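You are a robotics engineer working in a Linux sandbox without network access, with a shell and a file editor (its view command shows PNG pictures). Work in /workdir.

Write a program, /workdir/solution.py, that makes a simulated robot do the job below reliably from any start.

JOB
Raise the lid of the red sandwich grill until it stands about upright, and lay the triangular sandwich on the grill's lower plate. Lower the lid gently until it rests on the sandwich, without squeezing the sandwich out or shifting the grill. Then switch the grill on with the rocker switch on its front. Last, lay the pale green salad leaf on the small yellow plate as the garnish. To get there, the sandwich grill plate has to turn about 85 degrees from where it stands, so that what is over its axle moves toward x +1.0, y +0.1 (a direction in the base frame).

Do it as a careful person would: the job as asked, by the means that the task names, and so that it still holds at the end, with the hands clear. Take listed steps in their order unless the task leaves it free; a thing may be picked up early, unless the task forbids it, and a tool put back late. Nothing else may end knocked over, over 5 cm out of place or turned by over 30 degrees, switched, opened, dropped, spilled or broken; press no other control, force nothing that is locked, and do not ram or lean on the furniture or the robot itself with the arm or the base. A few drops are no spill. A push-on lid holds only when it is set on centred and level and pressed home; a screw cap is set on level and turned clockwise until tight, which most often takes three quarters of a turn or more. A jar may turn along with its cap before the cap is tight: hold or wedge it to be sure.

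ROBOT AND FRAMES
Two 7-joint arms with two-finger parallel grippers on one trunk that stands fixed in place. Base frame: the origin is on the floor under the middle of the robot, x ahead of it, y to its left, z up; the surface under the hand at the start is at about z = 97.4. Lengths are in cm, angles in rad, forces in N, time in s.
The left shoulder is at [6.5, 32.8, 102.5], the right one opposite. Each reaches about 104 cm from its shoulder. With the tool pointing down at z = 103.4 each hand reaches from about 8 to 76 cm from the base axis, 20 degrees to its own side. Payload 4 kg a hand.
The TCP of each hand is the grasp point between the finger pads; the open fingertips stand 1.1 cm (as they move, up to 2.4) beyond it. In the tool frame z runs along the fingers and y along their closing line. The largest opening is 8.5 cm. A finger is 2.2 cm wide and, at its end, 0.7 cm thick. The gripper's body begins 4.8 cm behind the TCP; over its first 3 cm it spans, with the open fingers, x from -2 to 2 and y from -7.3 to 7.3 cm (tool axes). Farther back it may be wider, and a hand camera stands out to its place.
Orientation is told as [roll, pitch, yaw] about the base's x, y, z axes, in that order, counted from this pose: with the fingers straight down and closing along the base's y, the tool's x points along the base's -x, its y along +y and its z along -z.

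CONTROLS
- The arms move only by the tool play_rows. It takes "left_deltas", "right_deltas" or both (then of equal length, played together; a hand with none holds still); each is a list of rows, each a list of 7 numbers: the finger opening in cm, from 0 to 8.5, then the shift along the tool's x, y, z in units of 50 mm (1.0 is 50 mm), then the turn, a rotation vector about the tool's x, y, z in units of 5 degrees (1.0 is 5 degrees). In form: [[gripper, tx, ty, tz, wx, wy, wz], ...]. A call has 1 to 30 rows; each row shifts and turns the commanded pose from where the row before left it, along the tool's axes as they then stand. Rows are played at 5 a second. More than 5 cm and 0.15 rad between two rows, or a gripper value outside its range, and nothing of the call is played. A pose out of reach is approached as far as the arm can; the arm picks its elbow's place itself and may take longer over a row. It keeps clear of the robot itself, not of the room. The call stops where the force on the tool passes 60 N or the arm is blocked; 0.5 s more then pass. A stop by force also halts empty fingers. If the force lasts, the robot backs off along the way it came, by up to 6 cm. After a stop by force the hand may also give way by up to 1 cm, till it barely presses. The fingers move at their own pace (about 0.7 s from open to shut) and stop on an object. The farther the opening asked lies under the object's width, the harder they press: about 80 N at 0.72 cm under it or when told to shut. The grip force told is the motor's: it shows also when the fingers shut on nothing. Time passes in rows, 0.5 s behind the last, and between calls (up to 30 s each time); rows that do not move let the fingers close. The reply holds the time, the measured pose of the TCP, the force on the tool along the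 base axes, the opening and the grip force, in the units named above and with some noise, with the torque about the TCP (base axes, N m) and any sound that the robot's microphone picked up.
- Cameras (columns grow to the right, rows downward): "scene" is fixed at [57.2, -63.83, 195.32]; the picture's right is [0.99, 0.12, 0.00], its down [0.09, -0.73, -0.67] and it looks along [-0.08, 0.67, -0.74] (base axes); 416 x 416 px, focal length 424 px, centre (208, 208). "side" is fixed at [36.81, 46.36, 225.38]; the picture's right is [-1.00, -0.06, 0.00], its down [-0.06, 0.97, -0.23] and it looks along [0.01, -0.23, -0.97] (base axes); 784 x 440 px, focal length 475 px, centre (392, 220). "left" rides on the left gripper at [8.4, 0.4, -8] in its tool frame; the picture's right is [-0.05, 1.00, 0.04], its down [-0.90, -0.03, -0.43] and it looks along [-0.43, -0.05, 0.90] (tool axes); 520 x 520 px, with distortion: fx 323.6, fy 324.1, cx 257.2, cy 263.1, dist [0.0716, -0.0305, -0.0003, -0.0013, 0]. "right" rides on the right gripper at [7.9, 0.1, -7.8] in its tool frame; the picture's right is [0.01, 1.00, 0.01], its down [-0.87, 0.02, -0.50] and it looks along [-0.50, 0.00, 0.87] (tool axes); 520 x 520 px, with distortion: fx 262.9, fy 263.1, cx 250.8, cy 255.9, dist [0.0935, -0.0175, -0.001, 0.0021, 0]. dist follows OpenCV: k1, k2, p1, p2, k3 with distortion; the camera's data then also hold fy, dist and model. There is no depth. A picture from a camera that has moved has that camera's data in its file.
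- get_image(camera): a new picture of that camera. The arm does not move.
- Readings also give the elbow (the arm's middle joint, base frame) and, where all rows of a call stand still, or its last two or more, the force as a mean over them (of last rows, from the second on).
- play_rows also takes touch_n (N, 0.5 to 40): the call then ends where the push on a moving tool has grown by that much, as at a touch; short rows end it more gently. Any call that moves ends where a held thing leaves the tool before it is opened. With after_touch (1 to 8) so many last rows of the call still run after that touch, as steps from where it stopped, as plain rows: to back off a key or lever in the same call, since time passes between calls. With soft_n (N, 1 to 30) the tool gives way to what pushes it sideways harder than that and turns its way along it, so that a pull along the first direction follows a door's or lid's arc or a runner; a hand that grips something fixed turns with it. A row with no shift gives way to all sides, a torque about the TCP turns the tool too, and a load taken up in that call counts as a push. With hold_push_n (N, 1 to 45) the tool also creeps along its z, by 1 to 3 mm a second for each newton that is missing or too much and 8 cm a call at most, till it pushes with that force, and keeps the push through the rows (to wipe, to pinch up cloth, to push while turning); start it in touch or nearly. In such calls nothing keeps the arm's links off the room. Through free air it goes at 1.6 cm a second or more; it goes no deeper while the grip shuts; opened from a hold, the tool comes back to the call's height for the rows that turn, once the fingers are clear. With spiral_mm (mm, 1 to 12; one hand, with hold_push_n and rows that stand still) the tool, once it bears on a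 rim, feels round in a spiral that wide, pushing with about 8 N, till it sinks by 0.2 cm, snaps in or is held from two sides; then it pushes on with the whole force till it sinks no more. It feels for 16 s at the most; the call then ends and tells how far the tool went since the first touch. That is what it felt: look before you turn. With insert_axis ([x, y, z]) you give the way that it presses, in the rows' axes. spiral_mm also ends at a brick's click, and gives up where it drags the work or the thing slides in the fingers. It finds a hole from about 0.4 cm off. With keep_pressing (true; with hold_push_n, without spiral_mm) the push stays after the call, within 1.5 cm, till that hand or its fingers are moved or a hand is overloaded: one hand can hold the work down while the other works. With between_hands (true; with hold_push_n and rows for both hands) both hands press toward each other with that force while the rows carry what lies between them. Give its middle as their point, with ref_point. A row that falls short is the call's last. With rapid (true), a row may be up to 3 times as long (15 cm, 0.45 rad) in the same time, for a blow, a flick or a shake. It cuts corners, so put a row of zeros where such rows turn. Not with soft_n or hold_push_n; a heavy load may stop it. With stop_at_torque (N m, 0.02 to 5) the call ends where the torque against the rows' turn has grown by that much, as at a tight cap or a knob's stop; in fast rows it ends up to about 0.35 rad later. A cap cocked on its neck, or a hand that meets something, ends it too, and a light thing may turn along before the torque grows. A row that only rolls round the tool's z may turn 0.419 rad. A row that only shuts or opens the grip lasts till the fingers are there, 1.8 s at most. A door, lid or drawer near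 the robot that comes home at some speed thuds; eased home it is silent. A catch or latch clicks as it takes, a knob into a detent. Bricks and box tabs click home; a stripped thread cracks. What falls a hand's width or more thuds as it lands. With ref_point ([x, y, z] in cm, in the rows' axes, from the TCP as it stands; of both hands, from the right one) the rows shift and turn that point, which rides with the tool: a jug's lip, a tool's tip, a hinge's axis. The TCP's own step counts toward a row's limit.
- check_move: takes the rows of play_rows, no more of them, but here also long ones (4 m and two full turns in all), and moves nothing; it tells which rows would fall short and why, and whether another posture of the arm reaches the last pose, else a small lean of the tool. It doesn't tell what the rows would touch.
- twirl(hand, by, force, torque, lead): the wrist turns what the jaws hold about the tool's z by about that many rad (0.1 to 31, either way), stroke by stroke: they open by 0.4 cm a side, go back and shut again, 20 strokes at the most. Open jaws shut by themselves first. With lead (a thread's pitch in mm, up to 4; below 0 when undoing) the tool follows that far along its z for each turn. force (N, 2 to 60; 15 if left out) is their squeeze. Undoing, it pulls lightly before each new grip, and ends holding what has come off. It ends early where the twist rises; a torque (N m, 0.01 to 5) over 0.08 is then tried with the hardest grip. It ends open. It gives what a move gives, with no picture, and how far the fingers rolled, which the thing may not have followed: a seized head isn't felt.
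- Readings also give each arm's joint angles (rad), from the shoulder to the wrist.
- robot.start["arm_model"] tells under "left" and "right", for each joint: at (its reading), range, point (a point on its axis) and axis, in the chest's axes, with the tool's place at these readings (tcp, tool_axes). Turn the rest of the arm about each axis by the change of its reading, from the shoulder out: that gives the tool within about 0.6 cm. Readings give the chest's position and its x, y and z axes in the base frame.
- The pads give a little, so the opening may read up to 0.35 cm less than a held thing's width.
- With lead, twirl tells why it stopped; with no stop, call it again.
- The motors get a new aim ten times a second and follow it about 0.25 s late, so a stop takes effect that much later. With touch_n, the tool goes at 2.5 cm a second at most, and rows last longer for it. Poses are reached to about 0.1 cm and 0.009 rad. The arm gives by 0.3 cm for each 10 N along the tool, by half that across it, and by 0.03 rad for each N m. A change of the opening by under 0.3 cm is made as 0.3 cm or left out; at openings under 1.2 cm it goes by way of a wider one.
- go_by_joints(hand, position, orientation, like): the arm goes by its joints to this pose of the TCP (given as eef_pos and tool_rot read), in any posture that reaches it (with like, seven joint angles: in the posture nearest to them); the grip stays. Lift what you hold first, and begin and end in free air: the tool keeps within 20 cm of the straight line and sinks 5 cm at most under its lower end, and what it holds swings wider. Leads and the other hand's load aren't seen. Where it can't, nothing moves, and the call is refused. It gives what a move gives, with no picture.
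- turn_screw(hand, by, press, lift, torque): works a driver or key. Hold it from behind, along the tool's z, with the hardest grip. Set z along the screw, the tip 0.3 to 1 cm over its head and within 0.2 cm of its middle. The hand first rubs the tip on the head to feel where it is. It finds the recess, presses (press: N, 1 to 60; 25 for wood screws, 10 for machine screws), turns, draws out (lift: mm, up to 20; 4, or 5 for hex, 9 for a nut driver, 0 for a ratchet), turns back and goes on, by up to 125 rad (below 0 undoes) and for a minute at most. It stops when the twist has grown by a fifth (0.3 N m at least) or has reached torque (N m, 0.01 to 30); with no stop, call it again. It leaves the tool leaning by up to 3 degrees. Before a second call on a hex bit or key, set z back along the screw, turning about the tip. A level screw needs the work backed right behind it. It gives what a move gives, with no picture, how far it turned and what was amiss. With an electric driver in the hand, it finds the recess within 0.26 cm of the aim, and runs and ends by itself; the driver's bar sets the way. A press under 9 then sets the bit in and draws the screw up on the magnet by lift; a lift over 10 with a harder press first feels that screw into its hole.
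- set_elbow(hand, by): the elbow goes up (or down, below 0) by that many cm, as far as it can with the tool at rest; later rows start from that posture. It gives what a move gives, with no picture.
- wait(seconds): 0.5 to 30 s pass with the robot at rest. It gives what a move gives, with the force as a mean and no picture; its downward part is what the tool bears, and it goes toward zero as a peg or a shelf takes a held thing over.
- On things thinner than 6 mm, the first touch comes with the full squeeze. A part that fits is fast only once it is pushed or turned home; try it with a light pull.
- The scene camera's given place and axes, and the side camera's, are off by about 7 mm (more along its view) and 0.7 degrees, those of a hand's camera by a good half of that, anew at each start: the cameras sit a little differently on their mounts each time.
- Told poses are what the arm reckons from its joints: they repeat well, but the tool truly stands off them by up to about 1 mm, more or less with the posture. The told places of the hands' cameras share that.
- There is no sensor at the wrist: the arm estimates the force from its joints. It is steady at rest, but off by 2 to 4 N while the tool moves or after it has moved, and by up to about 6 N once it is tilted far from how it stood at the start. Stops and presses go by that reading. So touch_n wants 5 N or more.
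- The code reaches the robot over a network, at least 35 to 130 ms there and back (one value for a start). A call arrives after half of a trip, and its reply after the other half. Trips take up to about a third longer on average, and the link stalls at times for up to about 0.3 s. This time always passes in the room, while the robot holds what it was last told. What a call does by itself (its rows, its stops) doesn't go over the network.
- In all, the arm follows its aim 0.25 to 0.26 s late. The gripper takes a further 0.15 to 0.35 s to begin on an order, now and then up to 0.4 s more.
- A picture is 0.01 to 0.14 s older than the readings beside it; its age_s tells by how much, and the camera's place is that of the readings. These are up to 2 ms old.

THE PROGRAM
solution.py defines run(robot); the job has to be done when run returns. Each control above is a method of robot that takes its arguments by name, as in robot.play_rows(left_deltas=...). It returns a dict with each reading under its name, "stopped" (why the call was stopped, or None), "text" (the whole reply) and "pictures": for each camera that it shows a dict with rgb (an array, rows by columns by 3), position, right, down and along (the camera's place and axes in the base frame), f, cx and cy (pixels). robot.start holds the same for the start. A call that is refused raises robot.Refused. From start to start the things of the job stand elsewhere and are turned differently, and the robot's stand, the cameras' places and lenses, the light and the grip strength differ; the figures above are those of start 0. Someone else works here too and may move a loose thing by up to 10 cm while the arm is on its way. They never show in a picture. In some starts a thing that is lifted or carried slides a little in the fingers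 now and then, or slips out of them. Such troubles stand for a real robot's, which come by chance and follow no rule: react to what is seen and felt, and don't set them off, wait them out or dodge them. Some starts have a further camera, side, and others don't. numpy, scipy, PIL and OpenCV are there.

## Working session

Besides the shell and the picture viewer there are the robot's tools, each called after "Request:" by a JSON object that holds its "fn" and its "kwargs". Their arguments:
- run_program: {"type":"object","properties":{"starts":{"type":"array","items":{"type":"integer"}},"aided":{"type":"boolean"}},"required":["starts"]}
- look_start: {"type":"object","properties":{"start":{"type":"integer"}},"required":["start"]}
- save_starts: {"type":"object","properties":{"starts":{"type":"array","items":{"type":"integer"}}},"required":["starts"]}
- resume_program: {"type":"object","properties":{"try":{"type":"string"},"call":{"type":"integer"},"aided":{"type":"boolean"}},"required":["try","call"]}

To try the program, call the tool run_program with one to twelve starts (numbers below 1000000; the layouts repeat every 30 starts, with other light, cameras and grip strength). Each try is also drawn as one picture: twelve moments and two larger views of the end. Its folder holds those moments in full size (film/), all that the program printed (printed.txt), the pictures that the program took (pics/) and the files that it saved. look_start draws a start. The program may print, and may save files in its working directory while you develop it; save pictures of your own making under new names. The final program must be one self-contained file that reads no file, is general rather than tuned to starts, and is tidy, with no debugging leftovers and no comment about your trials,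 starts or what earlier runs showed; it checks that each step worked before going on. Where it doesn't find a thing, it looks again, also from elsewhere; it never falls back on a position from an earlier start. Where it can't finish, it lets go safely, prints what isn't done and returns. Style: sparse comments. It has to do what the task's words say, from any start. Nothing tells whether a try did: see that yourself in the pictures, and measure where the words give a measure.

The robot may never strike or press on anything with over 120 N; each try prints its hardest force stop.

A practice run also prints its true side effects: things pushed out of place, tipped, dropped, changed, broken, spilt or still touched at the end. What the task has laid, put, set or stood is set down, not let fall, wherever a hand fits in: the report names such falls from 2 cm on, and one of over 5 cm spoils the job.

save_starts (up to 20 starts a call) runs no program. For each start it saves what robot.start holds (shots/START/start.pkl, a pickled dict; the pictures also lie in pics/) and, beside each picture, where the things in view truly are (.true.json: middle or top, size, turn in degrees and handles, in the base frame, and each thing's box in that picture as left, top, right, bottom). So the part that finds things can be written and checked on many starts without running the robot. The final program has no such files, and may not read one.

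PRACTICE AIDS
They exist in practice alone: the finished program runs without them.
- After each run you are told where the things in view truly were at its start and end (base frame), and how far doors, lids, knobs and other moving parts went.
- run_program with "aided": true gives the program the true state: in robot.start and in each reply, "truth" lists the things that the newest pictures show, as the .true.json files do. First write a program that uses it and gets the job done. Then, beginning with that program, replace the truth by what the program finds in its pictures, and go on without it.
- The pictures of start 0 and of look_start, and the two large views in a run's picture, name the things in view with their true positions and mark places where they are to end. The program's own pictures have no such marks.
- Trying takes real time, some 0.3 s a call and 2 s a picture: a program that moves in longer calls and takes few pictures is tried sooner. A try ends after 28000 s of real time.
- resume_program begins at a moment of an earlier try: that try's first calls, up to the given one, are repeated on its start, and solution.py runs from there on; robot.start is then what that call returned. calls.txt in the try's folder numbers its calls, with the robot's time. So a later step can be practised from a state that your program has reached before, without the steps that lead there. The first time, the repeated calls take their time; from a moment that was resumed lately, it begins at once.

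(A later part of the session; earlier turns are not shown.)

Request:
{"fn": "run_program", "kwargs": {"starts": [3008,4119,5230,6341,7452,8563,9674,10785,11896,13007,14118,15229]}}

```text
start 3008: the program ran to its end; ended at 275 s after 145 calls; force stops 0; side effects: none; picture: runs/043_start3008/film.png
truly, at the start (base frame, cm): sandwich grill plate middle [69.9, 18.1, 96.8], turned to -0.0 degrees (shut 0.0, open 100.0); sandwich middle [47.8, 37.3, 90.0], turned 86.0 degrees; sandwich grill switch middle [59.6, 6.9, 90.5], turned to -7.0 degrees (shut -7.0, open 7.0); endive leaf middle [53.1, 8.2, 88.5], turned -132.0 degrees; used plate middle [47.5, -16.9, 88.8], turned -6.0 degrees; toaster oven temperature dial middle [58.5, 48.2, 106.3], turned to 0.0 degrees (shut 0.0, open 270.0); rice cup middle [53.9, -31.0, 91.9], turned -53.0 degrees; toaster oven timer dial middle [58.5, 48.2, 96.8], turned to 0.0 degrees (shut 0.0, open 270.0); popping corn cup middle [60.1, -38.4, 91.9], turned -101.0 degrees; rice cooker heat dial middle [61.5, -19.0, 92.8], turned to 210.0 degrees (shut 210.0, open 0.0); rice cooker lid middle [74.0, -18.3, 108.5], turned -87.0 degrees; can cupboard drawer middle [54.9, 33.2, 73.8], slid to 0.0 (shut 0.0, open 39.3); toaster oven door middle [58.6, 69.5, 101.6], turned to -0.0 degrees (shut 0.0, open 88.0); sandwich grill middle [72.1, 18.3, 91.0], turned -87.0 degrees; rice cooker middle [74.0, -18.3, 97.0], turned -87.0 degrees
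truly, at the end (base frame, cm): sandwich grill plate middle [70.6, 18.2, 99.5], turned to 12.0 degrees (shut 0.0, open 100.0); sandwich middle [69.6, 17.0, 95.2]; sandwich grill switch middle [59.6, 6.9, 90.4], turned to 7.0 degrees (shut -7.0, open 7.0); endive leaf middle [47.6, -17.3, 89.2], turned -165.0 degrees; used plate middle [47.5, -16.9, 88.8], turned -6.0 degrees; toaster oven temperature dial middle [58.5, 48.2, 106.3], turned to 0.0 degrees (shut 0.0, open 270.0); rice cup middle [53.9, -31.0, 91.9], turned -53.0 degrees; toaster oven timer dial middle [58.5, 48.2, 96.8], turned to 0.0 degrees (shut 0.0, open 270.0); popping corn cup middle [60.1, -38.4, 91.9], turned -101.0 degrees; rice cooker heat dial middle [61.5, -19.0, 92.8], turned to 210.0 degrees (shut 210.0, open 0.0); rice cooker lid middle [74.0, -18.3, 108.5], turned -87.0 degrees
truly, parts that move: sandwich grill plate turns from 0 (shut) to 100 (open) degrees: -0 at the start, -0 to 100 on the way, 12 at the end; sandwich grill switch turns from -7 (shut) to 7 (open) degrees: -7 at the start, -7 to 7 on the way, 7 at the end; toaster oven temperature dial turns from 0 (shut) to 270 (open) degrees: 0 at the start, 0 to 0 on the way, 0 at the end; toaster oven timer dial turns from 0 (shut) to 270 (open) degrees: 0 at the start, 0 to 0 on the way, 0 at the end; rice cooker heat dial turns from 210 (shut) to 0 (open) degrees: 210 at the start, 210 to 210 on the way, 210 at the end; can cupboard drawer slides from 0 (shut) to 393 (open) mm: 0 at the start, 0 to 0 on the way, 0 at the end; toaster oven door turns from 0 (shut) to 88 (open) degrees: -0 at the start, -0 to -0 on the way, -0 at the end

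start 4119: the program ran to its end; ended at 255 s after 138 calls; force stops 0; side effects: none; picture: runs/043_start4119/film.png
truly, at the start (base frame, cm): sandwich grill plate middle [66.6, 5.8, 96.4], turned to -0.0 degrees (shut 0.0, open 100.0); sandwich middle [50.5, 41.1, 89.6], turned 165.0 degrees; sandwich grill switch middle [55.2, -4.3, 90.1], turned to -7.0 degrees (shut -7.0, open 7.0); endive leaf middle [37.3, -0.8, 88.1], turned -63.0 degrees; used plate middle [39.7, -23.2, 88.3], turned -93.0 degrees; toaster oven temperature dial middle [58.5, 36.9, 106.0], turned to 0.0 degrees (shut 0.0, open 270.0); rice cup middle [38.9, -39.4, 91.5], turned -137.0 degrees; rice cooker heat dial middle [54.3, -30.3, 92.5], turned to 210.0 degrees (shut 210.0, open 0.0); toaster oven timer dial middle [58.5, 36.9, 96.5], turned to 0.0 degrees (shut 0.0, open 270.0); rice cooker lid middle [66.8, -30.9, 108.2], turned -93.0 degrees; rice cooker middle [66.8, -30.9, 96.6], turned -93.0 degrees; toaster oven door middle [60.9, 58.0, 101.3], turned to -0.0 degrees (shut 0.0, open 88.0); popping corn cup middle [58.3, -55.8, 91.5], turned -97.0 degrees; bread roll middle [40.2, 63.7, 89.7]; can cupboard drawer middle [53.4, 22.3, 73.5], slid to 0.0 (shut 0.0, open 39.3)
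truly, at the end (base frame, cm): sandwich grill plate middle [67.4, 5.7, 99.1], turned to 11.8 degrees (shut 0.0, open 100.0); sandwich middle [65.7, 6.8, 94.9]; sandwich grill switch middle [55.2, -4.3, 90.1], turned to 7.0 degrees (shut -7.0, open 7.0); endive leaf middle [39.9, -23.1, 88.8], turned -139.0 degrees; used plate middle [39.7, -23.2, 88.3], turned -93.0 degrees; toaster oven temperature dial middle [58.5, 36.9, 106.0], turned to 0.0 degrees (shut 0.0, open 270.0); rice cup middle [38.9, -39.4, 91.5], turned -137.0 degrees; rice cooker lid middle [66.8, -30.9, 108.2], turned -93.0 degrees; toaster oven timer dial middle [58.5, 36.9, 96.5], turned to 0.0 degrees (shut 0.0, open 270.0); rice cooker heat dial middle [54.3, -30.3, 92.5], turned to 210.0 degrees (shut 210.0, open 0.0); rice cooker middle [66.8, -30.9, 96.6], turned -93.0 degrees; toaster oven door middle [60.9, 58.0, 101.3], turned to -0.0 degrees (shut 0.0, open 88.0)
truly, parts that move: sandwich grill plate turns from 0 (shut) to 100 (open) degrees: -0 at the start, -0 to 100 on the way, 11.8 at the end; sandwich grill switch turns from -7 (shut) to 7 (open) degrees: -7 at the start, -7 to 7 on the way, 7 at the end; toaster oven temperature dial turns from 0 (shut) to 270 (open) degrees: 0 at the start, 0 to 0 on the way, 0 at the end; rice cooker heat dial turns from 210 (shut) to 0 (open) degrees: 210 at the start, 210 to 210 on the way, 210 at the end; toaster oven timer dial turns from 0 (shut) to 270 (open) degrees: 0 at the start, 0 to 0 on the way, 0 at the end; toaster oven door turns from 0 (shut) to 88 (open) degrees: -0 at the start, -0 to -0 on the way, -0 at the end; can cupboard drawer slides from 0 (shut) to 393 (open) mm: 0 at the start, 0 to 0 on the way, 0 at the end

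start 5230: the program ran to its end; ended at 303 s after 189 calls; force stops 0; side effects: none; picture: runs/043_start5230/film.png
truly, at the start (base frame, cm): sandwich grill plate middle [67.9, 7.8, 93.6], turned to -0.0 degrees (shut 0.0, open 100.0); sandwich middle [52.9, 34.7, 87.0], turned -123.0 degrees; sandwich grill switch middle [57.5, -2.7, 87.5], turned to -7.0 degrees (shut -7.0, open 7.0); endive leaf middle [43.5, 0.7, 85.5], turned -155.0 degrees; used plate middle [42.9, -18.6, 85.8], turned 55.0 degrees; toaster oven temperature dial middle [58.1, 37.4, 102.9], turned to 0.0 degrees (shut 0.0, open 270.0); rice cup middle [42.3, -38.3, 88.9], turned -130.0 degrees; toaster oven timer dial middle [58.1, 37.4, 93.7], turned to 0.0 degrees (shut 0.0, open 270.0); rice cooker heat dial middle [58.2, -27.9, 89.8], turned to 210.0 degrees (shut 210.0, open 0.0); rice cooker lid middle [70.4, -27.7, 105.0], turned -89.0 degrees; toaster oven door middle [59.1, 58.0, 98.3], turned to -0.0 degrees (shut 0.0, open 88.0); popping corn cup middle [63.8, -46.8, 88.9], turned -140.0 degrees; rice cooker middle [70.4, -27.7, 93.8], turned -89.0 degrees; bread roll middle [47.4, 66.8, 87.1]
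truly, at the end (base frame, cm): sandwich grill plate middle [68.7, 7.8, 96.1], turned to 11.3 degrees (shut 0.0, open 100.0); sandwich middle [66.6, 8.9, 92.2]; sandwich grill switch middle [57.7, -2.7, 87.5], turned to 7.0 degrees (shut -7.0, open 7.0); endive leaf middle [43.0, -18.8, 86.2], turned -154.0 degrees; used plate middle [42.9, -18.6, 85.8], turned 55.0 degrees; toaster oven temperature dial middle [58.1, 37.4, 102.9], turned to 0.0 degrees (shut 0.0, open 270.0); rice cup middle [42.3, -38.3, 88.9], turned -130.0 degrees; toaster oven timer dial middle [58.1, 37.4, 93.7], turned to 0.0 degrees (shut 0.0, open 270.0); rice cooker lid middle [70.4, -27.7, 105.0], turned -89.0 degrees; rice cooker heat dial middle [58.2, -27.9, 89.8], turned to 210.0 degrees (shut 210.0, open 0.0); toaster oven door middle [59.1, 58.0, 98.3], turned to -0.0 degrees (shut 0.0, open 88.0); rice cooker middle [70.4, -27.7, 93.8], turned -89.0 degrees
truly, parts that move: sandwich grill plate turns from 0 (shut) to 100 (open) degrees: -0 at the start, -0 to 100 on the way, 11.3 at the end; sandwich grill switch turns from -7 (shut) to 7 (open) degrees: -7 at the start, -7 to 7 on the way, 7 at the end; toaster oven temperature dial turns from 0 (shut) to 270 (open) degrees: 0 at the start, 0 to 0 on the way, 0 at the end; toaster oven timer dial turns from 0 (shut) to 270 (open) degrees: 0 at the start, 0 to 0 on the way, 0 at the end; rice cooker heat dial turns from 210 (shut) to 0 (open) degrees: 210 at the start, 210 to 210 on the way, 210 at the end; toaster oven door turns from 0 (shut) to 88 (open) degrees: -0 at the start, -0 to -0 on the way, -0 at the end; can cupboard drawer slides from 0 (shut) to 381 (open) mm: 0 at the start, 0 to 0 on the way, 0 at the end

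start 6341: the program ran to its end; ended at 236 s after 137 calls; force stops 0; side effects: none; picture: runs/043_start6341/film.png
truly, at the start (base frame, cm): sandwich grill plate middle [64.2, 15.8, 106.3], turned to -0.0 degrees (shut 0.0, open 100.0); sandwich middle [31.6, 32.0, 98.9], turned 11.0 degrees; sandwich grill switch middle [53.6, 2.9, 99.5], turned to -7.0 degrees (shut -7.0, open 7.0); endive leaf middle [33.0, -0.7, 97.2], turned -2.0 degrees; used plate middle [43.4, -16.9, 97.6], turned -76.0 degrees; rice cup middle [50.8, -39.1, 101.0], turned -82.0 degrees; toaster oven temperature dial middle [50.0, 47.9, 116.8], turned to 0.0 degrees (shut 0.0, open 270.0); toaster oven timer dial middle [50.0, 47.9, 106.4], turned to 0.0 degrees (shut 0.0, open 270.0); rice cooker heat dial middle [57.1, -25.3, 102.0], turned to 210.0 degrees (shut 210.0, open 0.0); can cupboard drawer middle [47.0, 31.3, 81.3], slid to 0.0 (shut 0.0, open 43.0); popping corn cup middle [59.8, -54.5, 101.0], turned -39.0 degrees; rice cooker lid middle [70.7, -23.8, 119.2], turned -84.0 degrees; rice cooker middle [70.7, -23.8, 106.6], turned -84.0 degrees; sandwich grill middle [66.6, 16.0, 100.1], turned -84.0 degrees; bread roll middle [34.7, 69.7, 99.0]; toaster oven door middle [49.0, 71.2, 111.7], turned to -0.0 degrees (shut 0.0, open 88.0)
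truly, at the end (base frame, cm): sandwich grill plate middle [65.1, 15.8, 109.5], turned to 12.3 degrees (shut 0.0, open 100.0); sandwich middle [62.7, 16.5, 104.8]; sandwich grill switch middle [53.6, 2.9, 99.4], turned to 7.0 degrees (shut -7.0, open 7.0); endive leaf middle [43.6, -16.4, 98.0], turned -4.0 degrees; used plate middle [43.4, -16.9, 97.6], turned -76.0 degrees; toaster oven temperature dial middle [50.0, 47.9, 116.8], turned to 0.0 degrees (shut 0.0, open 270.0); toaster oven timer dial middle [50.0, 47.9, 106.4], turned to 0.0 degrees (shut 0.0, open 270.0); rice cup middle [50.8, -39.1, 101.0], turned -82.0 degrees; rice cooker heat dial middle [57.1, -25.3, 102.0], turned to 210.0 degrees (shut 210.0, open 0.0); rice cooker lid middle [70.7, -23.8, 119.2], turned -84.0 degrees; rice cooker middle [70.7, -23.8, 106.6], turned -84.0 degrees; sandwich grill middle [66.7, 16.0, 100.1], turned -84.0 degrees; popping corn cup middle [59.8, -54.5, 101.0], turned -39.0 degrees; can cupboard drawer middle [47.0, 31.3, 81.3], slid to 0.0 (shut 0.0, open 43.0); toaster oven door middle [49.0, 71.2, 111.7], turned to -0.0 degrees (shut 0.0, open 88.0)
truly, parts that move: sandwich grill plate turns from 0 (shut) to 100 (open) degrees: -0 at the start, -0 to 100 on the way, 12.3 at the end; sandwich grill switch turns from -7 (shut) to 7 (open) degrees: -7 at the start, -7 to 7 on the way, 7 at the end; toaster oven temperature dial turns from 0 (shut) to 270 (open) degrees: 0 at the start, 0 to 0 on the way, 0 at the end; toaster oven timer dial turns from 0 (shut) to 270 (open) degrees: 0 at the start, 0 to 0 on the way, 0 at the end; rice cooker heat dial turns from 210 (shut) to 0 (open) degrees: 210 at the start, 210 to 210 on the way, 210 at the end; can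 cupboard drawer slides from 0 (shut) to 430 (open) mm: 0 at the start, 0 to 0 on the way, 0 at the end; toaster oven door turns from 0 (shut) to 88 (open) degrees: -0 at the start, -0 to -0 on the way, -0 at the end

start 7452: the program ran to its end; ended at 227 s after 131 calls; force stops 0; side effects: none; picture: runs/043_start7452/film.png
truly, at the start (base frame, cm): sandwich grill plate middle [64.6, 18.7, 97.4], turned to -0.0 degrees (shut 0.0, open 100.0); sandwich middle [44.6, 38.6, 90.5], turned 99.0 degrees; endive leaf middle [40.0, 16.0, 89.0], turned 164.0 degrees; used plate middle [42.5, -18.0, 89.3], turned -75.0 degrees; rice cup middle [44.9, -35.9, 92.5], turned -118.0 degrees; toaster oven temperature dial middle [53.0, 49.0, 107.0], turned to 0.0 degrees (shut 0.0, open 270.0); toaster oven timer dial middle [53.0, 49.0, 97.4], turned to 0.0 degrees (shut 0.0, open 270.0); popping corn cup middle [54.3, -36.2, 92.5], turned -92.0 degrees; rice cooker heat dial middle [56.1, -18.8, 93.4], turned to 210.0 degrees (shut 210.0, open 0.0); rice cooker lid middle [68.7, -18.0, 109.2], turned -87.0 degrees; sandwich grill middle [66.8, 18.9, 91.6], turned -87.0 degrees; popcorn bowl middle [57.8, -59.2, 92.4], turned -35.0 degrees; rice cooker middle [68.7, -18.0, 97.6], turned -87.0 degrees; can cupboard drawer middle [49.4, 33.9, 74.3], slid to 0.0 (shut 0.0, open 39.6); toaster oven door middle [53.1, 70.5, 102.3], turned to -0.0 degrees (shut 0.0, open 88.0); bread roll middle [37.4, 70.2, 90.6]
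truly, at the end (base frame, cm): sandwich grill plate middle [65.3, 18.8, 100.1], turned to 11.8 degrees (shut 0.0, open 100.0); sandwich middle [63.9, 20.0, 95.9]; sandwich grill switch middle [54.2, 7.4, 91.0], turned to 7.0 degrees (shut -7.0, open 7.0); endive leaf middle [42.6, -17.9, 89.7], turned -4.0 degrees; used plate middle [42.5, -18.0, 89.3], turned -75.0 degrees; toaster oven temperature dial middle [53.0, 49.0, 107.0], turned to 0.0 degrees (shut 0.0, open 270.0); rice cup middle [44.9, -35.9, 92.5], turned -118.0 degrees; toaster oven timer dial middle [53.0, 49.0, 97.4], turned to 0.0 degrees (shut 0.0, open 270.0); popping corn cup middle [54.3, -36.2, 92.5], turned -92.0 degrees; rice cooker heat dial middle [56.1, -18.8, 93.4], turned to 210.0 degrees (shut 210.0, open 0.0); rice cooker lid middle [68.7, -18.0, 109.2], turned -87.0 degrees; rice cooker middle [68.7, -18.0, 97.6], turned -87.0 degrees; sandwich grill middle [66.8, 18.9, 91.6], turned -87.0 degrees
truly, parts that move: sandwich grill plate turns from 0 (shut) to 100 (open) degrees: -0 at the start, -0 to 100 on the way, 11.8 at the end; toaster oven temperature dial turns from 0 (shut) to 270 (open) degrees: 0 at the start, 0 to 0 on the way, 0 at the end; toaster oven timer dial turns from 0 (shut) to 270 (open) degrees: 0 at the start, 0 to 0 on the way, 0 at the end; rice cooker heat dial turns from 210 (shut) to 0 (open) degrees: 210 at the start, 210 to 210 on the way, 210 at the end; can cupboard drawer slides from 0 (shut) to 396 (open) mm: 0 at the start, 0 to 0 on the way, 0 at the end; toaster oven door turns from 0 (shut) to 88 (open) degrees: -0 at the start, -0 to -0 on the way, -0 at the end; sandwich grill switch turns from -7 (shut) to 7 (open) degrees: -7 at the start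, -7 to 7 on the way, 7 at the end; pan cupboard drawer slides from 0 (shut) to 396 (open) mm: 0 at the start, 0 to 0 on the way, 0 at the end

start 8563: the program ran to its end; ended at 236 s after 135 calls; force stops 0; side effects: none; picture: runs/043_start8563/film.png
truly, at the start (base frame, cm): sandwich grill plate middle [67.5, 5.8, 103.9], turned to -0.0 degrees (shut 0.0, open 100.0); sandwich middle [45.6, 12.7, 96.7], turned 67.0 degrees; sandwich grill switch middle [55.2, -5.0, 97.2], turned to -7.0 degrees (shut -7.0, open 7.0); endive leaf middle [39.9, -2.5, 95.0], turned -77.0 degrees; used plate middle [43.8, -25.0, 95.3], turned 13.0 degrees; rice cup middle [37.3, -44.7, 98.7], turned -33.0 degrees; rice cooker heat dial middle [54.3, -32.9, 99.7], turned to 210.0 degrees (shut 210.0, open 0.0); toaster oven timer dial middle [58.6, 39.2, 104.0], turned to 0.0 degrees (shut 0.0, open 270.0); rice cooker lid middle [67.8, -33.5, 116.6], turned -93.0 degrees; rice cooker middle [67.8, -33.5, 104.2], turned -93.0 degrees; popping corn cup middle [49.4, -60.0, 98.7], turned -146.0 degrees; bread roll middle [50.5, 60.8, 96.8]; toaster oven door middle [61.1, 61.9, 109.2], turned to -0.0 degrees (shut 0.0, open 88.0); can cupboard drawer middle [53.2, 23.6, 79.3], slid to 0.0 (shut 0.0, open 42.2)
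truly, at the end (base frame, cm): sandwich grill plate middle [68.3, 5.8, 107.1], turned to 12.7 degrees (shut 0.0, open 100.0); sandwich middle [67.8, 6.9, 102.3]; sandwich grill switch middle [55.2, -5.0, 97.2], turned to 7.0 degrees (shut -7.0, open 7.0); endive leaf middle [44.2, -24.6, 95.8], turned 25.0 degrees; used plate middle [43.8, -25.0, 95.3], turned 13.0 degrees; rice cooker heat dial middle [54.3, -32.9, 99.7], turned to 210.0 degrees (shut 210.0, open 0.0); rice cup middle [37.3, -44.7, 98.7], turned -33.0 degrees; toaster oven timer dial middle [58.6, 39.2, 104.0], turned to 0.0 degrees (shut 0.0, open 270.0); rice cooker lid middle [67.8, -33.5, 116.6], turned -93.0 degrees; rice cooker middle [67.8, -33.5, 104.2], turned -93.0 degrees; popping corn cup middle [49.4, -60.0, 98.7], turned -146.0 degrees; toaster oven door middle [61.1, 61.9, 109.2], turned to -0.0 degrees (shut 0.0, open 88.0)
truly, parts that move: sandwich grill plate turns from 0 (shut) to 100 (open) degrees: -0 at the start, -0 to 100 on the way, 12.7 at the end; sandwich grill switch turns from -7 (shut) to 7 (open) degrees: -7 at the start, -7 to 7 on the way, 7 at the end; rice cooker heat dial turns from 210 (shut) to 0 (open) degrees: 210 at the start, 210 to 210 on the way, 210 at the end; toaster oven timer dial turns from 0 (shut) to 270 (open) degrees: 0 at the start, 0 to 0 on the way, 0 at the end; toaster oven door turns from 0 (shut) to 88 (open) degrees: -0 at the start, -0 to -0 on the way, -0 at the end; can cupboard drawer slides from 0 (shut) to 422 (open) mm: 0 at the start, 0 to 0 on the way, 0 at the end; toaster oven temperature dial turns from 0 (shut) to 270 (open) degrees: 0 at the start, 0 to 0 on the way, 0 at the end

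start 9674: the program ran to its end; ended at 224 s after 131 calls; force stops 0; side effects: none; picture: runs/043_start9674/film.png
truly, at the start (base frame, cm): sandwich grill plate middle [62.3, 7.4, 105.0], turned to -0.0 degrees (shut 0.0, open 100.0); sandwich middle [44.4, 33.7, 97.7], turned -109.0 degrees; sandwich grill switch middle [50.4, -3.9, 98.3], turned to -7.0 degrees (shut -7.0, open 7.0); endive leaf middle [33.9, 11.8, 96.0], turned -56.0 degrees; used plate middle [38.3, -23.4, 96.3], turned -179.0 degrees; toaster oven temperature dial middle [52.1, 40.5, 115.3], turned to 0.0 degrees (shut 0.0, open 270.0); toaster oven timer dial middle [52.1, 40.5, 105.1], turned to 0.0 degrees (shut 0.0, open 270.0); rice cooker heat dial middle [50.6, -31.9, 100.8], turned to 210.0 degrees (shut 210.0, open 0.0); rice cup middle [33.1, -44.6, 99.8], turned -80.0 degrees; rice cooker lid middle [64.1, -32.0, 117.7], turned -90.0 degrees; rice cooker middle [64.1, -32.0, 105.2], turned -90.0 degrees; popping corn cup middle [45.3, -58.0, 99.8], turned -113.0 degrees; toaster oven door middle [53.7, 63.2, 110.2], turned to -0.0 degrees (shut 0.0, open 88.0); can cupboard drawer middle [47.3, 24.6, 80.4], slid to 0.0 (shut 0.0, open 42.2); bread roll middle [42.7, 65.4, 97.8]; sandwich grill middle [64.7, 7.4, 98.9], turned -90.0 degrees
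truly, at the end (base frame, cm): sandwich grill plate middle [63.1, 7.4, 108.0], turned to 12.2 degrees (shut 0.0, open 100.0); sandwich middle [60.8, 8.3, 103.5]; sandwich grill switch middle [50.4, -3.9, 98.2], turned to 7.0 degrees (shut -7.0, open 7.0); endive leaf middle [38.4, -23.3, 96.8], turned -57.0 degrees; used plate middle [38.3, -23.4, 96.3], turned -179.0 degrees; toaster oven temperature dial middle [52.1, 40.5, 115.3], turned to 0.0 degrees (shut 0.0, open 270.0); toaster oven timer dial middle [52.1, 40.5, 105.1], turned to 0.0 degrees (shut 0.0, open 270.0); rice cooker heat dial middle [50.6, -31.9, 100.8], turned to 210.0 degrees (shut 210.0, open 0.0); rice cooker lid middle [64.1, -32.0, 117.7], turned -90.0 degrees; rice cup middle [33.1, -44.6, 99.8], turned -80.0 degrees; rice cooker middle [64.1, -32.0, 105.2], turned -90.0 degrees; popping corn cup middle [45.3, -58.0, 99.8], turned -113.0 degrees; toaster oven door middle [53.7, 63.2, 110.2], turned to -0.0 degrees (shut 0.0, open 88.0); sandwich grill middle [64.7, 7.4, 98.9], turned -90.0 degrees; can cupboard drawer middle [47.3, 24.6, 80.4], slid to 0.0 (shut 0.0, open 42.2); bread roll middle [42.8, 65.4, 98.2], turned -49.0 degrees
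truly, parts that move: sandwich grill plate turns from 0 (shut) to 100 (open) degrees: -0 at the start, -0 to 100 on the way, 12.2 at the end; sandwich grill switch turns from -7 (shut) to 7 (open) degrees: -7 at the start, -7 to 7 on the way, 7 at the end; toaster oven temperature dial turns from 0 (shut) to 270 (open) degrees: 0 at the start, 0 to 0 on the way, 0 at the end; toaster oven timer dial turns from 0 (shut) to 270 (open) degrees: 0 at the start, 0 to 0 on the way, 0 at the end; rice cooker heat dial turns from 210 (shut) to 0 (open) degrees: 210 at the start, 210 to 210 on the way, 210 at the end; toaster oven door turns from 0 (shut) to 88 (open) degrees: -0 at the start, -0 to -0 on the way, -0 at the end; can cupboard drawer slides from 0 (shut) to 422 (open) mm: 0 at the start, 0 to 0 on the way, 0 at the end

start 10785: the program ran to its end; ended at 246 s after 137 calls; force stops 0; side effects: none; picture: runs/043_start10785/film.png
truly, at the start (base frame, cm): sandwich grill plate middle [62.7, 12.7, 97.0], turned to -0.0 degrees (shut 0.0, open 100.0); sandwich middle [34.1, 38.8, 90.3], turned -106.0 degrees; sandwich grill switch middle [53.2, 1.0, 90.8], turned to -7.0 degrees (shut -7.0, open 7.0); endive leaf middle [31.4, 0.7, 88.8], turned 10.0 degrees; used plate middle [45.2, -17.0, 89.1], turned -151.0 degrees; toaster oven temperature dial middle [49.6, 41.8, 106.5], turned to 0.0 degrees (shut 0.0, open 270.0); toaster oven timer dial middle [49.6, 41.8, 97.1], turned to 0.0 degrees (shut 0.0, open 270.0); rice cup middle [51.8, -40.2, 92.2], turned -94.0 degrees; rice cooker heat dial middle [56.6, -24.6, 93.1], turned to 210.0 degrees (shut 210.0, open 0.0); toaster oven door middle [48.4, 62.9, 101.9], turned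 to -0.0 degrees (shut 0.0, open 88.0); rice cooker lid middle [69.0, -23.1, 108.7], turned -83.0 degrees; bread roll middle [38.7, 59.0, 90.4]; popping corn cup middle [61.6, -45.9, 92.2], turned -132.0 degrees; rice cooker middle [69.0, -23.1, 97.2], turned -83.0 degrees; sandwich grill middle [64.9, 13.0, 91.4], turned -83.0 degrees; can cupboard drawer middle [47.0, 26.7, 74.3], slid to 0.0 (shut 0.0, open 39.0)
truly, at the end (base frame, cm): sandwich grill plate middle [63.4, 12.8, 99.8], turned to 12.1 degrees (shut 0.0, open 100.0); sandwich middle [62.9, 11.6, 95.5]; sandwich grill switch middle [53.2, 1.0, 90.8], turned to 7.0 degrees (shut -7.0, open 7.0); endive leaf middle [45.1, -16.5, 89.5], turned 10.0 degrees; used plate middle [45.2, -17.0, 89.1], turned -151.0 degrees; toaster oven temperature dial middle [49.6, 41.8, 106.5], turned to 0.0 degrees (shut 0.0, open 270.0); toaster oven timer dial middle [49.6, 41.8, 97.1], turned to 0.0 degrees (shut 0.0, open 270.0); rice cup middle [51.8, -40.2, 92.2], turned -94.0 degrees; rice cooker heat dial middle [56.6, -24.6, 93.1], turned to 210.0 degrees (shut 210.0, open 0.0); rice cooker lid middle [69.0, -23.1, 108.7], turned -83.0 degrees; toaster oven door middle [48.4, 62.9, 101.9], turned to -0.0 degrees (shut 0.0, open 88.0); popping corn cup middle [61.6, -45.9, 92.2], turned -132.0 degrees; rice cooker middle [69.0, -23.1, 97.2], turned -83.0 degrees; bread roll middle [38.8, 58.9, 90.7], turned -70.0 degrees; sandwich grill middle [64.9, 13.0, 91.4], turned -83.0 degrees
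truly, parts that move: sandwich grill plate turns from 0 (shut) to 100 (open) degrees: -0 at the start, -0 to 100 on the way, 12.1 at the end; sandwich grill switch turns from -7 (shut) to 7 (open) degrees: -7 at the start, -7 to 7 on the way, 7 at the end; toaster oven temperature dial turns from 0 (shut) to 270 (open) degrees: 0 at the start, 0 to 0 on the way, 0 at the end; toaster oven timer dial turns from 0 (shut) to 270 (open) degrees: 0 at the start, 0 to 0 on the way, 0 at the end; rice cooker heat dial turns from 210 (shut) to 0 (open) degrees: 210 at the start, 210 to 210 on the way, 210 at the end; toaster oven door turns from 0 (shut) to 88 (open) degrees: -0 at the start, -0 to -0 on the way, -0 at the end; can cupboard drawer slides from 0 (shut) to 390 (open) mm: 0 at the start, 0 to 0 on the way, 0 at the end

start 11896: the program ran to its end; ended at 287 s after 191 calls; force stops 0; side effects: none; picture: runs/043_start11896/film.png
truly, at the start (base frame, cm): sandwich grill plate middle [62.0, 9.1, 106.8], turned to -0.0 degrees (shut 0.0, open 100.0); sandwich middle [38.3, 38.2, 99.3], turned 176.0 degrees; sandwich grill switch middle [50.5, -3.2, 99.9], turned to -7.0 degrees (shut -7.0, open 7.0); endive leaf middle [36.7, -0.5, 97.6], turned -35.0 degrees; used plate middle [35.6, -20.3, 98.0], turned 2.0 degrees; toaster oven temperature dial middle [49.7, 42.4, 117.4], turned to 0.0 degrees (shut 0.0, open 270.0); toaster oven timer dial middle [49.7, 42.4, 106.9], turned to 0.0 degrees (shut 0.0, open 270.0); rice cooker heat dial middle [52.4, -31.8, 102.5], turned to 210.0 degrees (shut 210.0, open 0.0); rice cup middle [35.1, -49.5, 101.5], turned -74.0 degrees; rice cooker lid middle [66.2, -31.1, 119.8], turned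 -87.0 degrees; rice cooker middle [66.2, -31.1, 107.0], turned -87.0 degrees; popping corn cup middle [48.1, -60.8, 101.5], turned -68.0 degrees; bread roll middle [34.5, 62.9, 99.4]; can cupboard drawer middle [45.6, 25.9, 81.6], slid to 0.0 (shut 0.0, open 43.3); toaster oven door middle [50.0, 65.8, 112.2], turned to -0.0 degrees (shut 0.0, open 88.0); sandwich grill middle [64.5, 9.3, 100.5], turned -87.0 degrees
truly, at the end (base frame, cm): sandwich grill plate middle [63.0, 9.2, 110.1], turned to 13.0 degrees (shut 0.0, open 100.0); sandwich middle [62.8, 8.2, 105.2]; sandwich grill switch middle [50.7, -3.1, 99.9], turned to 7.0 degrees (shut -7.0, open 7.0); endive leaf middle [35.7, -20.0, 98.4], turned -19.0 degrees; used plate middle [35.6, -20.3, 98.0], turned 2.0 degrees; toaster oven temperature dial middle [49.7, 42.4, 117.4], turned to 0.0 degrees (shut 0.0, open 270.0); toaster oven timer dial middle [49.7, 42.4, 106.9], turned to 0.0 degrees (shut 0.0, open 270.0); rice cooker heat dial middle [52.4, -31.8, 102.5], turned to 210.0 degrees (shut 210.0, open 0.0); rice cooker lid middle [66.2, -31.1, 119.8], turned -87.0 degrees; rice cup middle [35.1, -49.5, 101.5], turned -74.0 degrees; rice cooker middle [66.2, -31.1, 107.0], turned -87.0 degrees; toaster oven door middle [50.0, 65.8, 112.2], turned to -0.0 degrees (shut 0.0, open 88.0); sandwich grill middle [64.6, 9.3, 100.5], turned -87.0 degrees; bread roll middle [34.5, 62.8, 99.8], turned -110.0 degrees; can cupboard drawer middle [45.6, 25.9, 81.6], slid to 0.0 (shut 0.0, open 43.3)
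truly, parts that move: sandwich grill plate turns from 0 (shut) to 100 (open) degrees: -0 at the start, -0 to 100 on the way, 13 at the end; sandwich grill switch turns from -7 (shut) to 7 (open) degrees: -7 at the start, -7 to 7 on the way, 7 at the end; toaster oven temperature dial turns from 0 (shut) to 270 (open) degrees: 0 at the start, 0 to 0 on the way, 0 at the end; toaster oven timer dial turns from 0 (shut) to 270 (open) degrees: 0 at the start, 0 to 0 on the way, 0 at the end; rice cooker heat dial turns from 210 (shut) to 0 (open) degrees: 210 at the start, 210 to 210 on the way, 210 at the end; can cupboard drawer slides from 0 (shut) to 433 (open) mm: 0 at the start, 0 to 0 on the way, 0 at the end; toaster oven door turns from 0 (shut) to 88 (open) degrees: -0 at the start, -0 to -0 on the way, -0 at the end

start 13007: the program ran to its end; ended at 249 s after 142 calls; force stops 0; side effects: none; picture: runs/043_start13007/film.png
truly, at the start (base frame, cm): sandwich grill plate middle [62.2, 14.6, 96.2], turned to -0.0 degrees (shut 0.0, open 100.0); sandwich middle [36.5, 45.6, 89.5], turned -20.0 degrees; sandwich grill switch middle [52.2, 3.1, 90.0], turned to -7.0 degrees (shut -7.0, open 7.0); endive leaf middle [44.8, 9.6, 87.9], turned 42.0 degrees; used plate middle [42.4, -15.1, 88.2], turned 84.0 degrees; toaster oven temperature dial middle [49.8, 44.2, 105.8], turned to 0.0 degrees (shut 0.0, open 270.0); toaster oven timer dial middle [49.8, 44.2, 96.3], turned to 0.0 degrees (shut 0.0, open 270.0); rice cup middle [46.9, -39.9, 91.4], turned -61.0 degrees; rice cooker heat dial middle [54.9, -22.8, 92.3], turned to 210.0 degrees (shut 210.0, open 0.0); rice cooker lid middle [67.4, -21.6, 108.0], turned -85.0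 degrees; popping corn cup middle [62.1, -45.0, 91.4], turned -45.0 degrees; toaster oven door middle [49.3, 65.4, 101.1], turned to -0.0 degrees (shut 0.0, open 88.0); bread roll middle [32.7, 61.9, 89.6]; rice cooker middle [67.4, -21.6, 96.4], turned -85.0 degrees; sandwich grill middle [64.4, 14.8, 90.5], turned -85.0 degrees; can cupboard drawer middle [46.8, 29.1, 73.4], slid to 0.0 (shut 0.0, open 39.2)
truly, at the end (base frame, cm): sandwich grill plate middle [62.9, 14.6, 99.0], turned to 11.9 degrees (shut 0.0, open 100.0); sandwich middle [61.9, 13.2, 94.7]; sandwich grill switch middle [52.2, 3.1, 89.9], turned to 7.0 degrees (shut -7.0, open 7.0); endive leaf middle [42.4, -15.2, 88.6], turned 49.0 degrees; used plate middle [42.4, -15.1, 88.2], turned 84.0 degrees; toaster oven temperature dial middle [49.8, 44.2, 105.8], turned to 0.0 degrees (shut 0.0, open 270.0); toaster oven timer dial middle [49.8, 44.2, 96.3], turned to 0.0 degrees (shut 0.0, open 270.0); rice cup middle [46.9, -39.9, 91.4], turned -61.0 degrees; rice cooker lid middle [67.4, -21.6, 108.0], turned -85.0 degrees; rice cooker heat dial middle [54.9, -22.8, 92.3], turned to 210.0 degrees (shut 210.0, open 0.0); rice cooker middle [67.4, -21.6, 96.4], turned -85.0 degrees; popping corn cup middle [62.1, -45.0, 91.4], turned -45.0 degrees; toaster oven door middle [49.3, 65.4, 101.1], turned to -0.0 degrees (shut 0.0, open 88.0); sandwich grill middle [64.4, 14.8, 90.5], turned -85.0 degrees
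truly, parts that move: sandwich grill plate turns from 0 (shut) to 100 (open) degrees: -0 at the start, -0 to 100 on the way, 11.9 at the end; sandwich grill switch turns from -7 (shut) to 7 (open) degrees: -7 at the start, -7 to 7 on the way, 7 at the end; toaster oven temperature dial turns from 0 (shut) to 270 (open) degrees: 0 at the start, 0 to 0 on the way, 0 at the end; toaster oven timer dial turns from 0 (shut) to 270 (open) degrees: 0 at the start, 0 to 0 on the way, 0 at the end; rice cooker heat dial turns from 210 (shut) to 0 (open) degrees: 210 at the start, 210 to 210 on the way, 210 at the end; toaster oven door turns from 0 (shut) to 88 (open) degrees: -0 at the start, -0 to -0 on the way, -0 at the end; can cupboard drawer slides from 0 (shut) to 392 (open) mm: 0 at the start, 0 to 0 on the way, 0 at the end

start 14118: the program ran to its end; ended at 246 s after 135 calls; force stops 0; side effects: none; picture: runs/043_start14118/film.png
truly, at the start (base frame, cm): sandwich grill plate middle [62.9, 8.4, 104.6], turned to -0.0 degrees (shut 0.0, open 100.0); sandwich middle [47.1, 40.0, 97.2], turned -158.0 degrees; endive leaf middle [32.7, 6.9, 95.6], turned -94.0 degrees; used plate middle [35.7, -25.2, 95.9], turned -156.0 degrees; rice cooker heat dial middle [49.7, -30.5, 100.3], turned to 210.0 degrees (shut 210.0, open 0.0); rice cup middle [40.6, -45.0, 99.3], turned -67.0 degrees; toaster oven temperature dial middle [54.1, 42.0, 114.9], turned to 0.0 degrees (shut 0.0, open 270.0); toaster oven timer dial middle [54.1, 42.0, 104.6], turned to 0.0 degrees (shut 0.0, open 270.0); rice cooker lid middle [63.2, -31.2, 117.2], turned -93.0 degrees; rice cooker middle [63.2, -31.2, 104.8], turned -93.0 degrees; popping corn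 cup middle [53.2, -59.4, 99.3], turned -124.0 degrees; can cupboard drawer middle [48.6, 26.2, 79.8], slid to 0.0 (shut 0.0, open 42.4); toaster oven door middle [56.6, 64.7, 109.8], turned to -0.0 degrees (shut 0.0, open 88.0); sandwich grill middle [65.3, 8.3, 98.4], turned -93.0 degrees; bread roll middle [43.8, 72.1, 97.3]
truly, at the end (base frame, cm): sandwich grill plate middle [63.8, 8.4, 107.6], turned to 12.4 degrees (shut 0.0, open 100.0); sandwich middle [61.8, 9.7, 103.0]; sandwich grill switch middle [50.6, -2.5, 97.7], turned to 7.0 degrees (shut -7.0, open 7.0); endive leaf middle [35.8, -24.6, 96.3], turned -5.0 degrees; used plate middle [35.7, -25.2, 95.9], turned -156.0 degrees; toaster oven temperature dial middle [54.1, 42.0, 114.9], turned to 0.0 degrees (shut 0.0, open 270.0); rice cooker heat dial middle [49.7, -30.5, 100.3], turned to 210.0 degrees (shut 210.0, open 0.0); rice cooker lid middle [63.2, -31.2, 117.2], turned -93.0 degrees; toaster oven timer dial middle [54.1, 42.0, 104.6], turned to 0.0 degrees (shut 0.0, open 270.0); rice cup middle [40.6, -45.0, 99.3], turned -67.0 degrees; rice cooker middle [63.2, -31.2, 104.8], turned -93.0 degrees; popping corn cup middle [53.2, -59.4, 99.3], turned -124.0 degrees; toaster oven door middle [56.6, 64.7, 109.8], turned to -0.0 degrees (shut 0.0, open 88.0); sandwich grill middle [65.3, 8.3, 98.4], turned -93.0 degrees; can cupboard drawer middle [48.6, 26.2, 79.8], slid to 0.0 (shut 0.0, open 42.4)
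truly, parts that move: sandwich grill plate turns from 0 (shut) to 100 (open) degrees: -0 at the start, -0 to 100 on the way, 12.4 at the end; rice cooker heat dial turns from 210 (shut) to 0 (open) degrees: 210 at the start, 210 to 210 on the way, 210 at the end; toaster oven temperature dial turns from 0 (shut) to 270 (open) degrees: 0 at the start, 0 to 0 on the way, 0 at the end; toaster oven timer dial turns from 0 (shut) to 270 (open) degrees: 0 at the start, 0 to 0 on the way, 0 at the end; can cupboard drawer slides from 0 (shut) to 424 (open) mm: 0 at the start, 0 to 0 on the way, 0 at the end; toaster oven door turns from 0 (shut) to 88 (open) degrees: -0 at the start, -0 to -0 on the way, -0 at the end; sandwich grill switch turns from -7 (shut) to 7 (open) degrees: -7 at the start, -7 to 7 on the way, 7 at the end

start 15229: the program ran to its end; ended at 255 s after 150 calls; force stops 0; side effects: none; picture: runs/043_start15229/film.png
truly, at the start (base frame, cm): sandwich grill plate middle [65.6, 9.1, 105.9], turned to -0.0 degrees (shut 0.0, open 100.0); sandwich middle [37.4, 38.6, 98.4], turned 2.0 degrees; sandwich grill switch middle [53.5, -2.6, 99.0], turned to -7.0 degrees (shut -7.0, open 7.0); endive leaf middle [45.1, -3.6, 96.8], turned 133.0 degrees; used plate middle [40.2, -27.6, 97.1], turned -164.0 degrees; rice cup middle [37.6, -45.0, 100.5], turned -91.0 degrees; rice cooker heat dial middle [53.8, -31.2, 101.5], turned to 210.0 degrees (shut 210.0, open 0.0); toaster oven temperature dial middle [55.1, 42.9, 116.4], turned to 0.0 degrees (shut 0.0, open 270.0); toaster oven timer dial middle [55.1, 42.9, 105.9], turned to 0.0 degrees (shut 0.0, open 270.0); rice cooker lid middle [67.6, -31.2, 118.8], turned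 -90.0 degrees; rice cooker middle [67.6, -31.2, 106.1], turned -90.0 degrees; popping corn cup middle [54.3, -60.6, 100.5], turned -43.0 degrees; can cupboard drawer middle [50.2, 26.6, 80.7], slid to 0.0 (shut 0.0, open 43.2); toaster oven door middle [56.7, 66.2, 111.2], turned to -0.0 degrees (shut 0.0, open 88.0); sandwich grill middle [68.0, 9.0, 99.6], turned -90.0 degrees; bread roll middle [43.4, 75.7, 98.5]
truly, at the end (base frame, cm): sandwich grill plate middle [66.5, 9.1, 109.0], turned to 12.5 degrees (shut 0.0, open 100.0); sandwich middle [64.9, 7.5, 104.3]; sandwich grill switch middle [53.5, -2.6, 98.9], turned to 7.0 degrees (shut -7.0, open 7.0); endive leaf middle [40.4, -27.3, 97.6], turned 24.0 degrees; used plate middle [40.2, -27.7, 97.1], turned -164.0 degrees; toaster oven temperature dial middle [55.1, 42.9, 116.4], turned to 0.0 degrees (shut 0.0, open 270.0); rice cooker heat dial middle [53.8, -31.2, 101.5], turned to 210.0 degrees (shut 210.0, open 0.0); rice cup middle [37.6, -45.0, 100.5], turned -91.0 degrees; toaster oven timer dial middle [55.1, 42.9, 105.9], turned to 0.0 degrees (shut 0.0, open 270.0); rice cooker lid middle [67.6, -31.2, 118.8], turned -90.0 degrees; rice cooker middle [67.6, -31.2, 106.1], turned -90.0 degrees; popping corn cup middle [54.3, -60.6, 100.5], turned -43.0 degrees; toaster oven door middle [56.7, 66.2, 111.2], turned to -0.0 degrees (shut 0.0, open 88.0); sandwich grill middle [68.1, 9.1, 99.6], turned -90.0 degrees; can cupboard drawer middle [50.2, 26.6, 80.7], slid to 0.0 (shut 0.0, open 43.2)
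truly, parts that move: sandwich grill plate turns from 0 (shut) to 100 (open) degrees: -0 at the start, -0 to 100 on the way, 12.5 at the end; sandwich grill switch turns from -7 (shut) to 7 (open) degrees: -7 at the start, -7 to 7 on the way, 7 at the end; rice cooker heat dial turns from 210 (shut) to 0 (open) degrees: 210 at the start, 210 to 210 on the way, 210 at the end; toaster oven temperature dial turns from 0 (shut) to 270 (open) degrees: 0 at the start, 0 to 0 on the way, 0 at the end; toaster oven timer dial turns from 0 (shut) to 270 (open) degrees: 0 at the start, 0 to 0 on the way, 0 at the end; can cupboard drawer slides from 0 (shut) to 432 (open) mm: 0 at the start, 0 to 0 on the way, 0 at the end; toaster oven door turns from 0 (shut) to 88 (open) degrees: -0 at the start, -0 to -0 on the way, -0 at the end
```

```bash
cd /workdir; md5sum solution.py; ls runs/043_start3008; for d in runs/043_*; do echo "$d printed: [$(cat $d/printed.txt | head -3 | cut -c1-200)] pics: $(ls $d/pics/*.png 2>/dev/null | wc -l)"; done; head -12 runs/043_start3008/calls.txt | cut -c1-220; tail -32 runs/043_start3008/calls.txt | cut -c1-200
```

```text
949ed0fa9501c9909214fad995423438  solution.py
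calls.txt
film
film.png
pics
printed.txt
solution.py
runs/043_start10785 printed: [] pics: 31
runs/043_start11896 printed: [] pics: 33
runs/043_start13007 printed: [] pics: 32
runs/043_start14118 printed: [] pics: 28
runs/043_start15229 printed: [] pics: 32
runs/043_start3008 printed: [] pics: 32
runs/043_start4119 printed: [] pics: 29
runs/043_start5230 printed: [] pics: 32
runs/043_start6341 printed: [] pics: 28
runs/043_start7452 printed: [] pics: 28
runs/043_start8563 printed: [] pics: 28
runs/043_start9674 printed: [] pics: 28
1 1.0 s play_rows
2 8.8 s go_by_joints
3 9.8 s play_rows
4 18.4 s go_by_joints
5 21.8 s play_rows
6 21.9 s get_image
7 24.7 s play_rows
8 24.8 s get_image
9 29.6 s play_rows
10 29.6 s get_image
11 32.0 s play_rows
12 32.1 s get_image
114 226.9 s get_image
115 229.7 s play_rows
116 231.3 s play_rows
117 232.8 s play_rows
118 232.9 s get_image
119 235.3 s play_rows
120 235.4 s get_image
121 238.1 s play_rows
122 242.5 s play_rows
123 242.6 s get_image
124 243.9 s play_rows
125 245.1 s play_rows
126 246.4 s play_rows
127 247.2 s play_rows
128 249.4 s play_rows
129 250.9 s play_rows
130 252.1 s play_rows
131 253.5 s play_rows
132 254.8 s play_rows
133 254.9 s get_image
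134 258.0 s play_rows
135 258.1 s get_image
136 260.0 s play_rows
137 261.4 s play_rows
138 262.4 s play_rows
139 263.2 s play_rows
140 267.6 s play_rows
141 267.7 s get_image
142 268.6 s play_rows
143 268.7 s get_image
144 272.2 s play_rows
145 274.7 s play_rows
```

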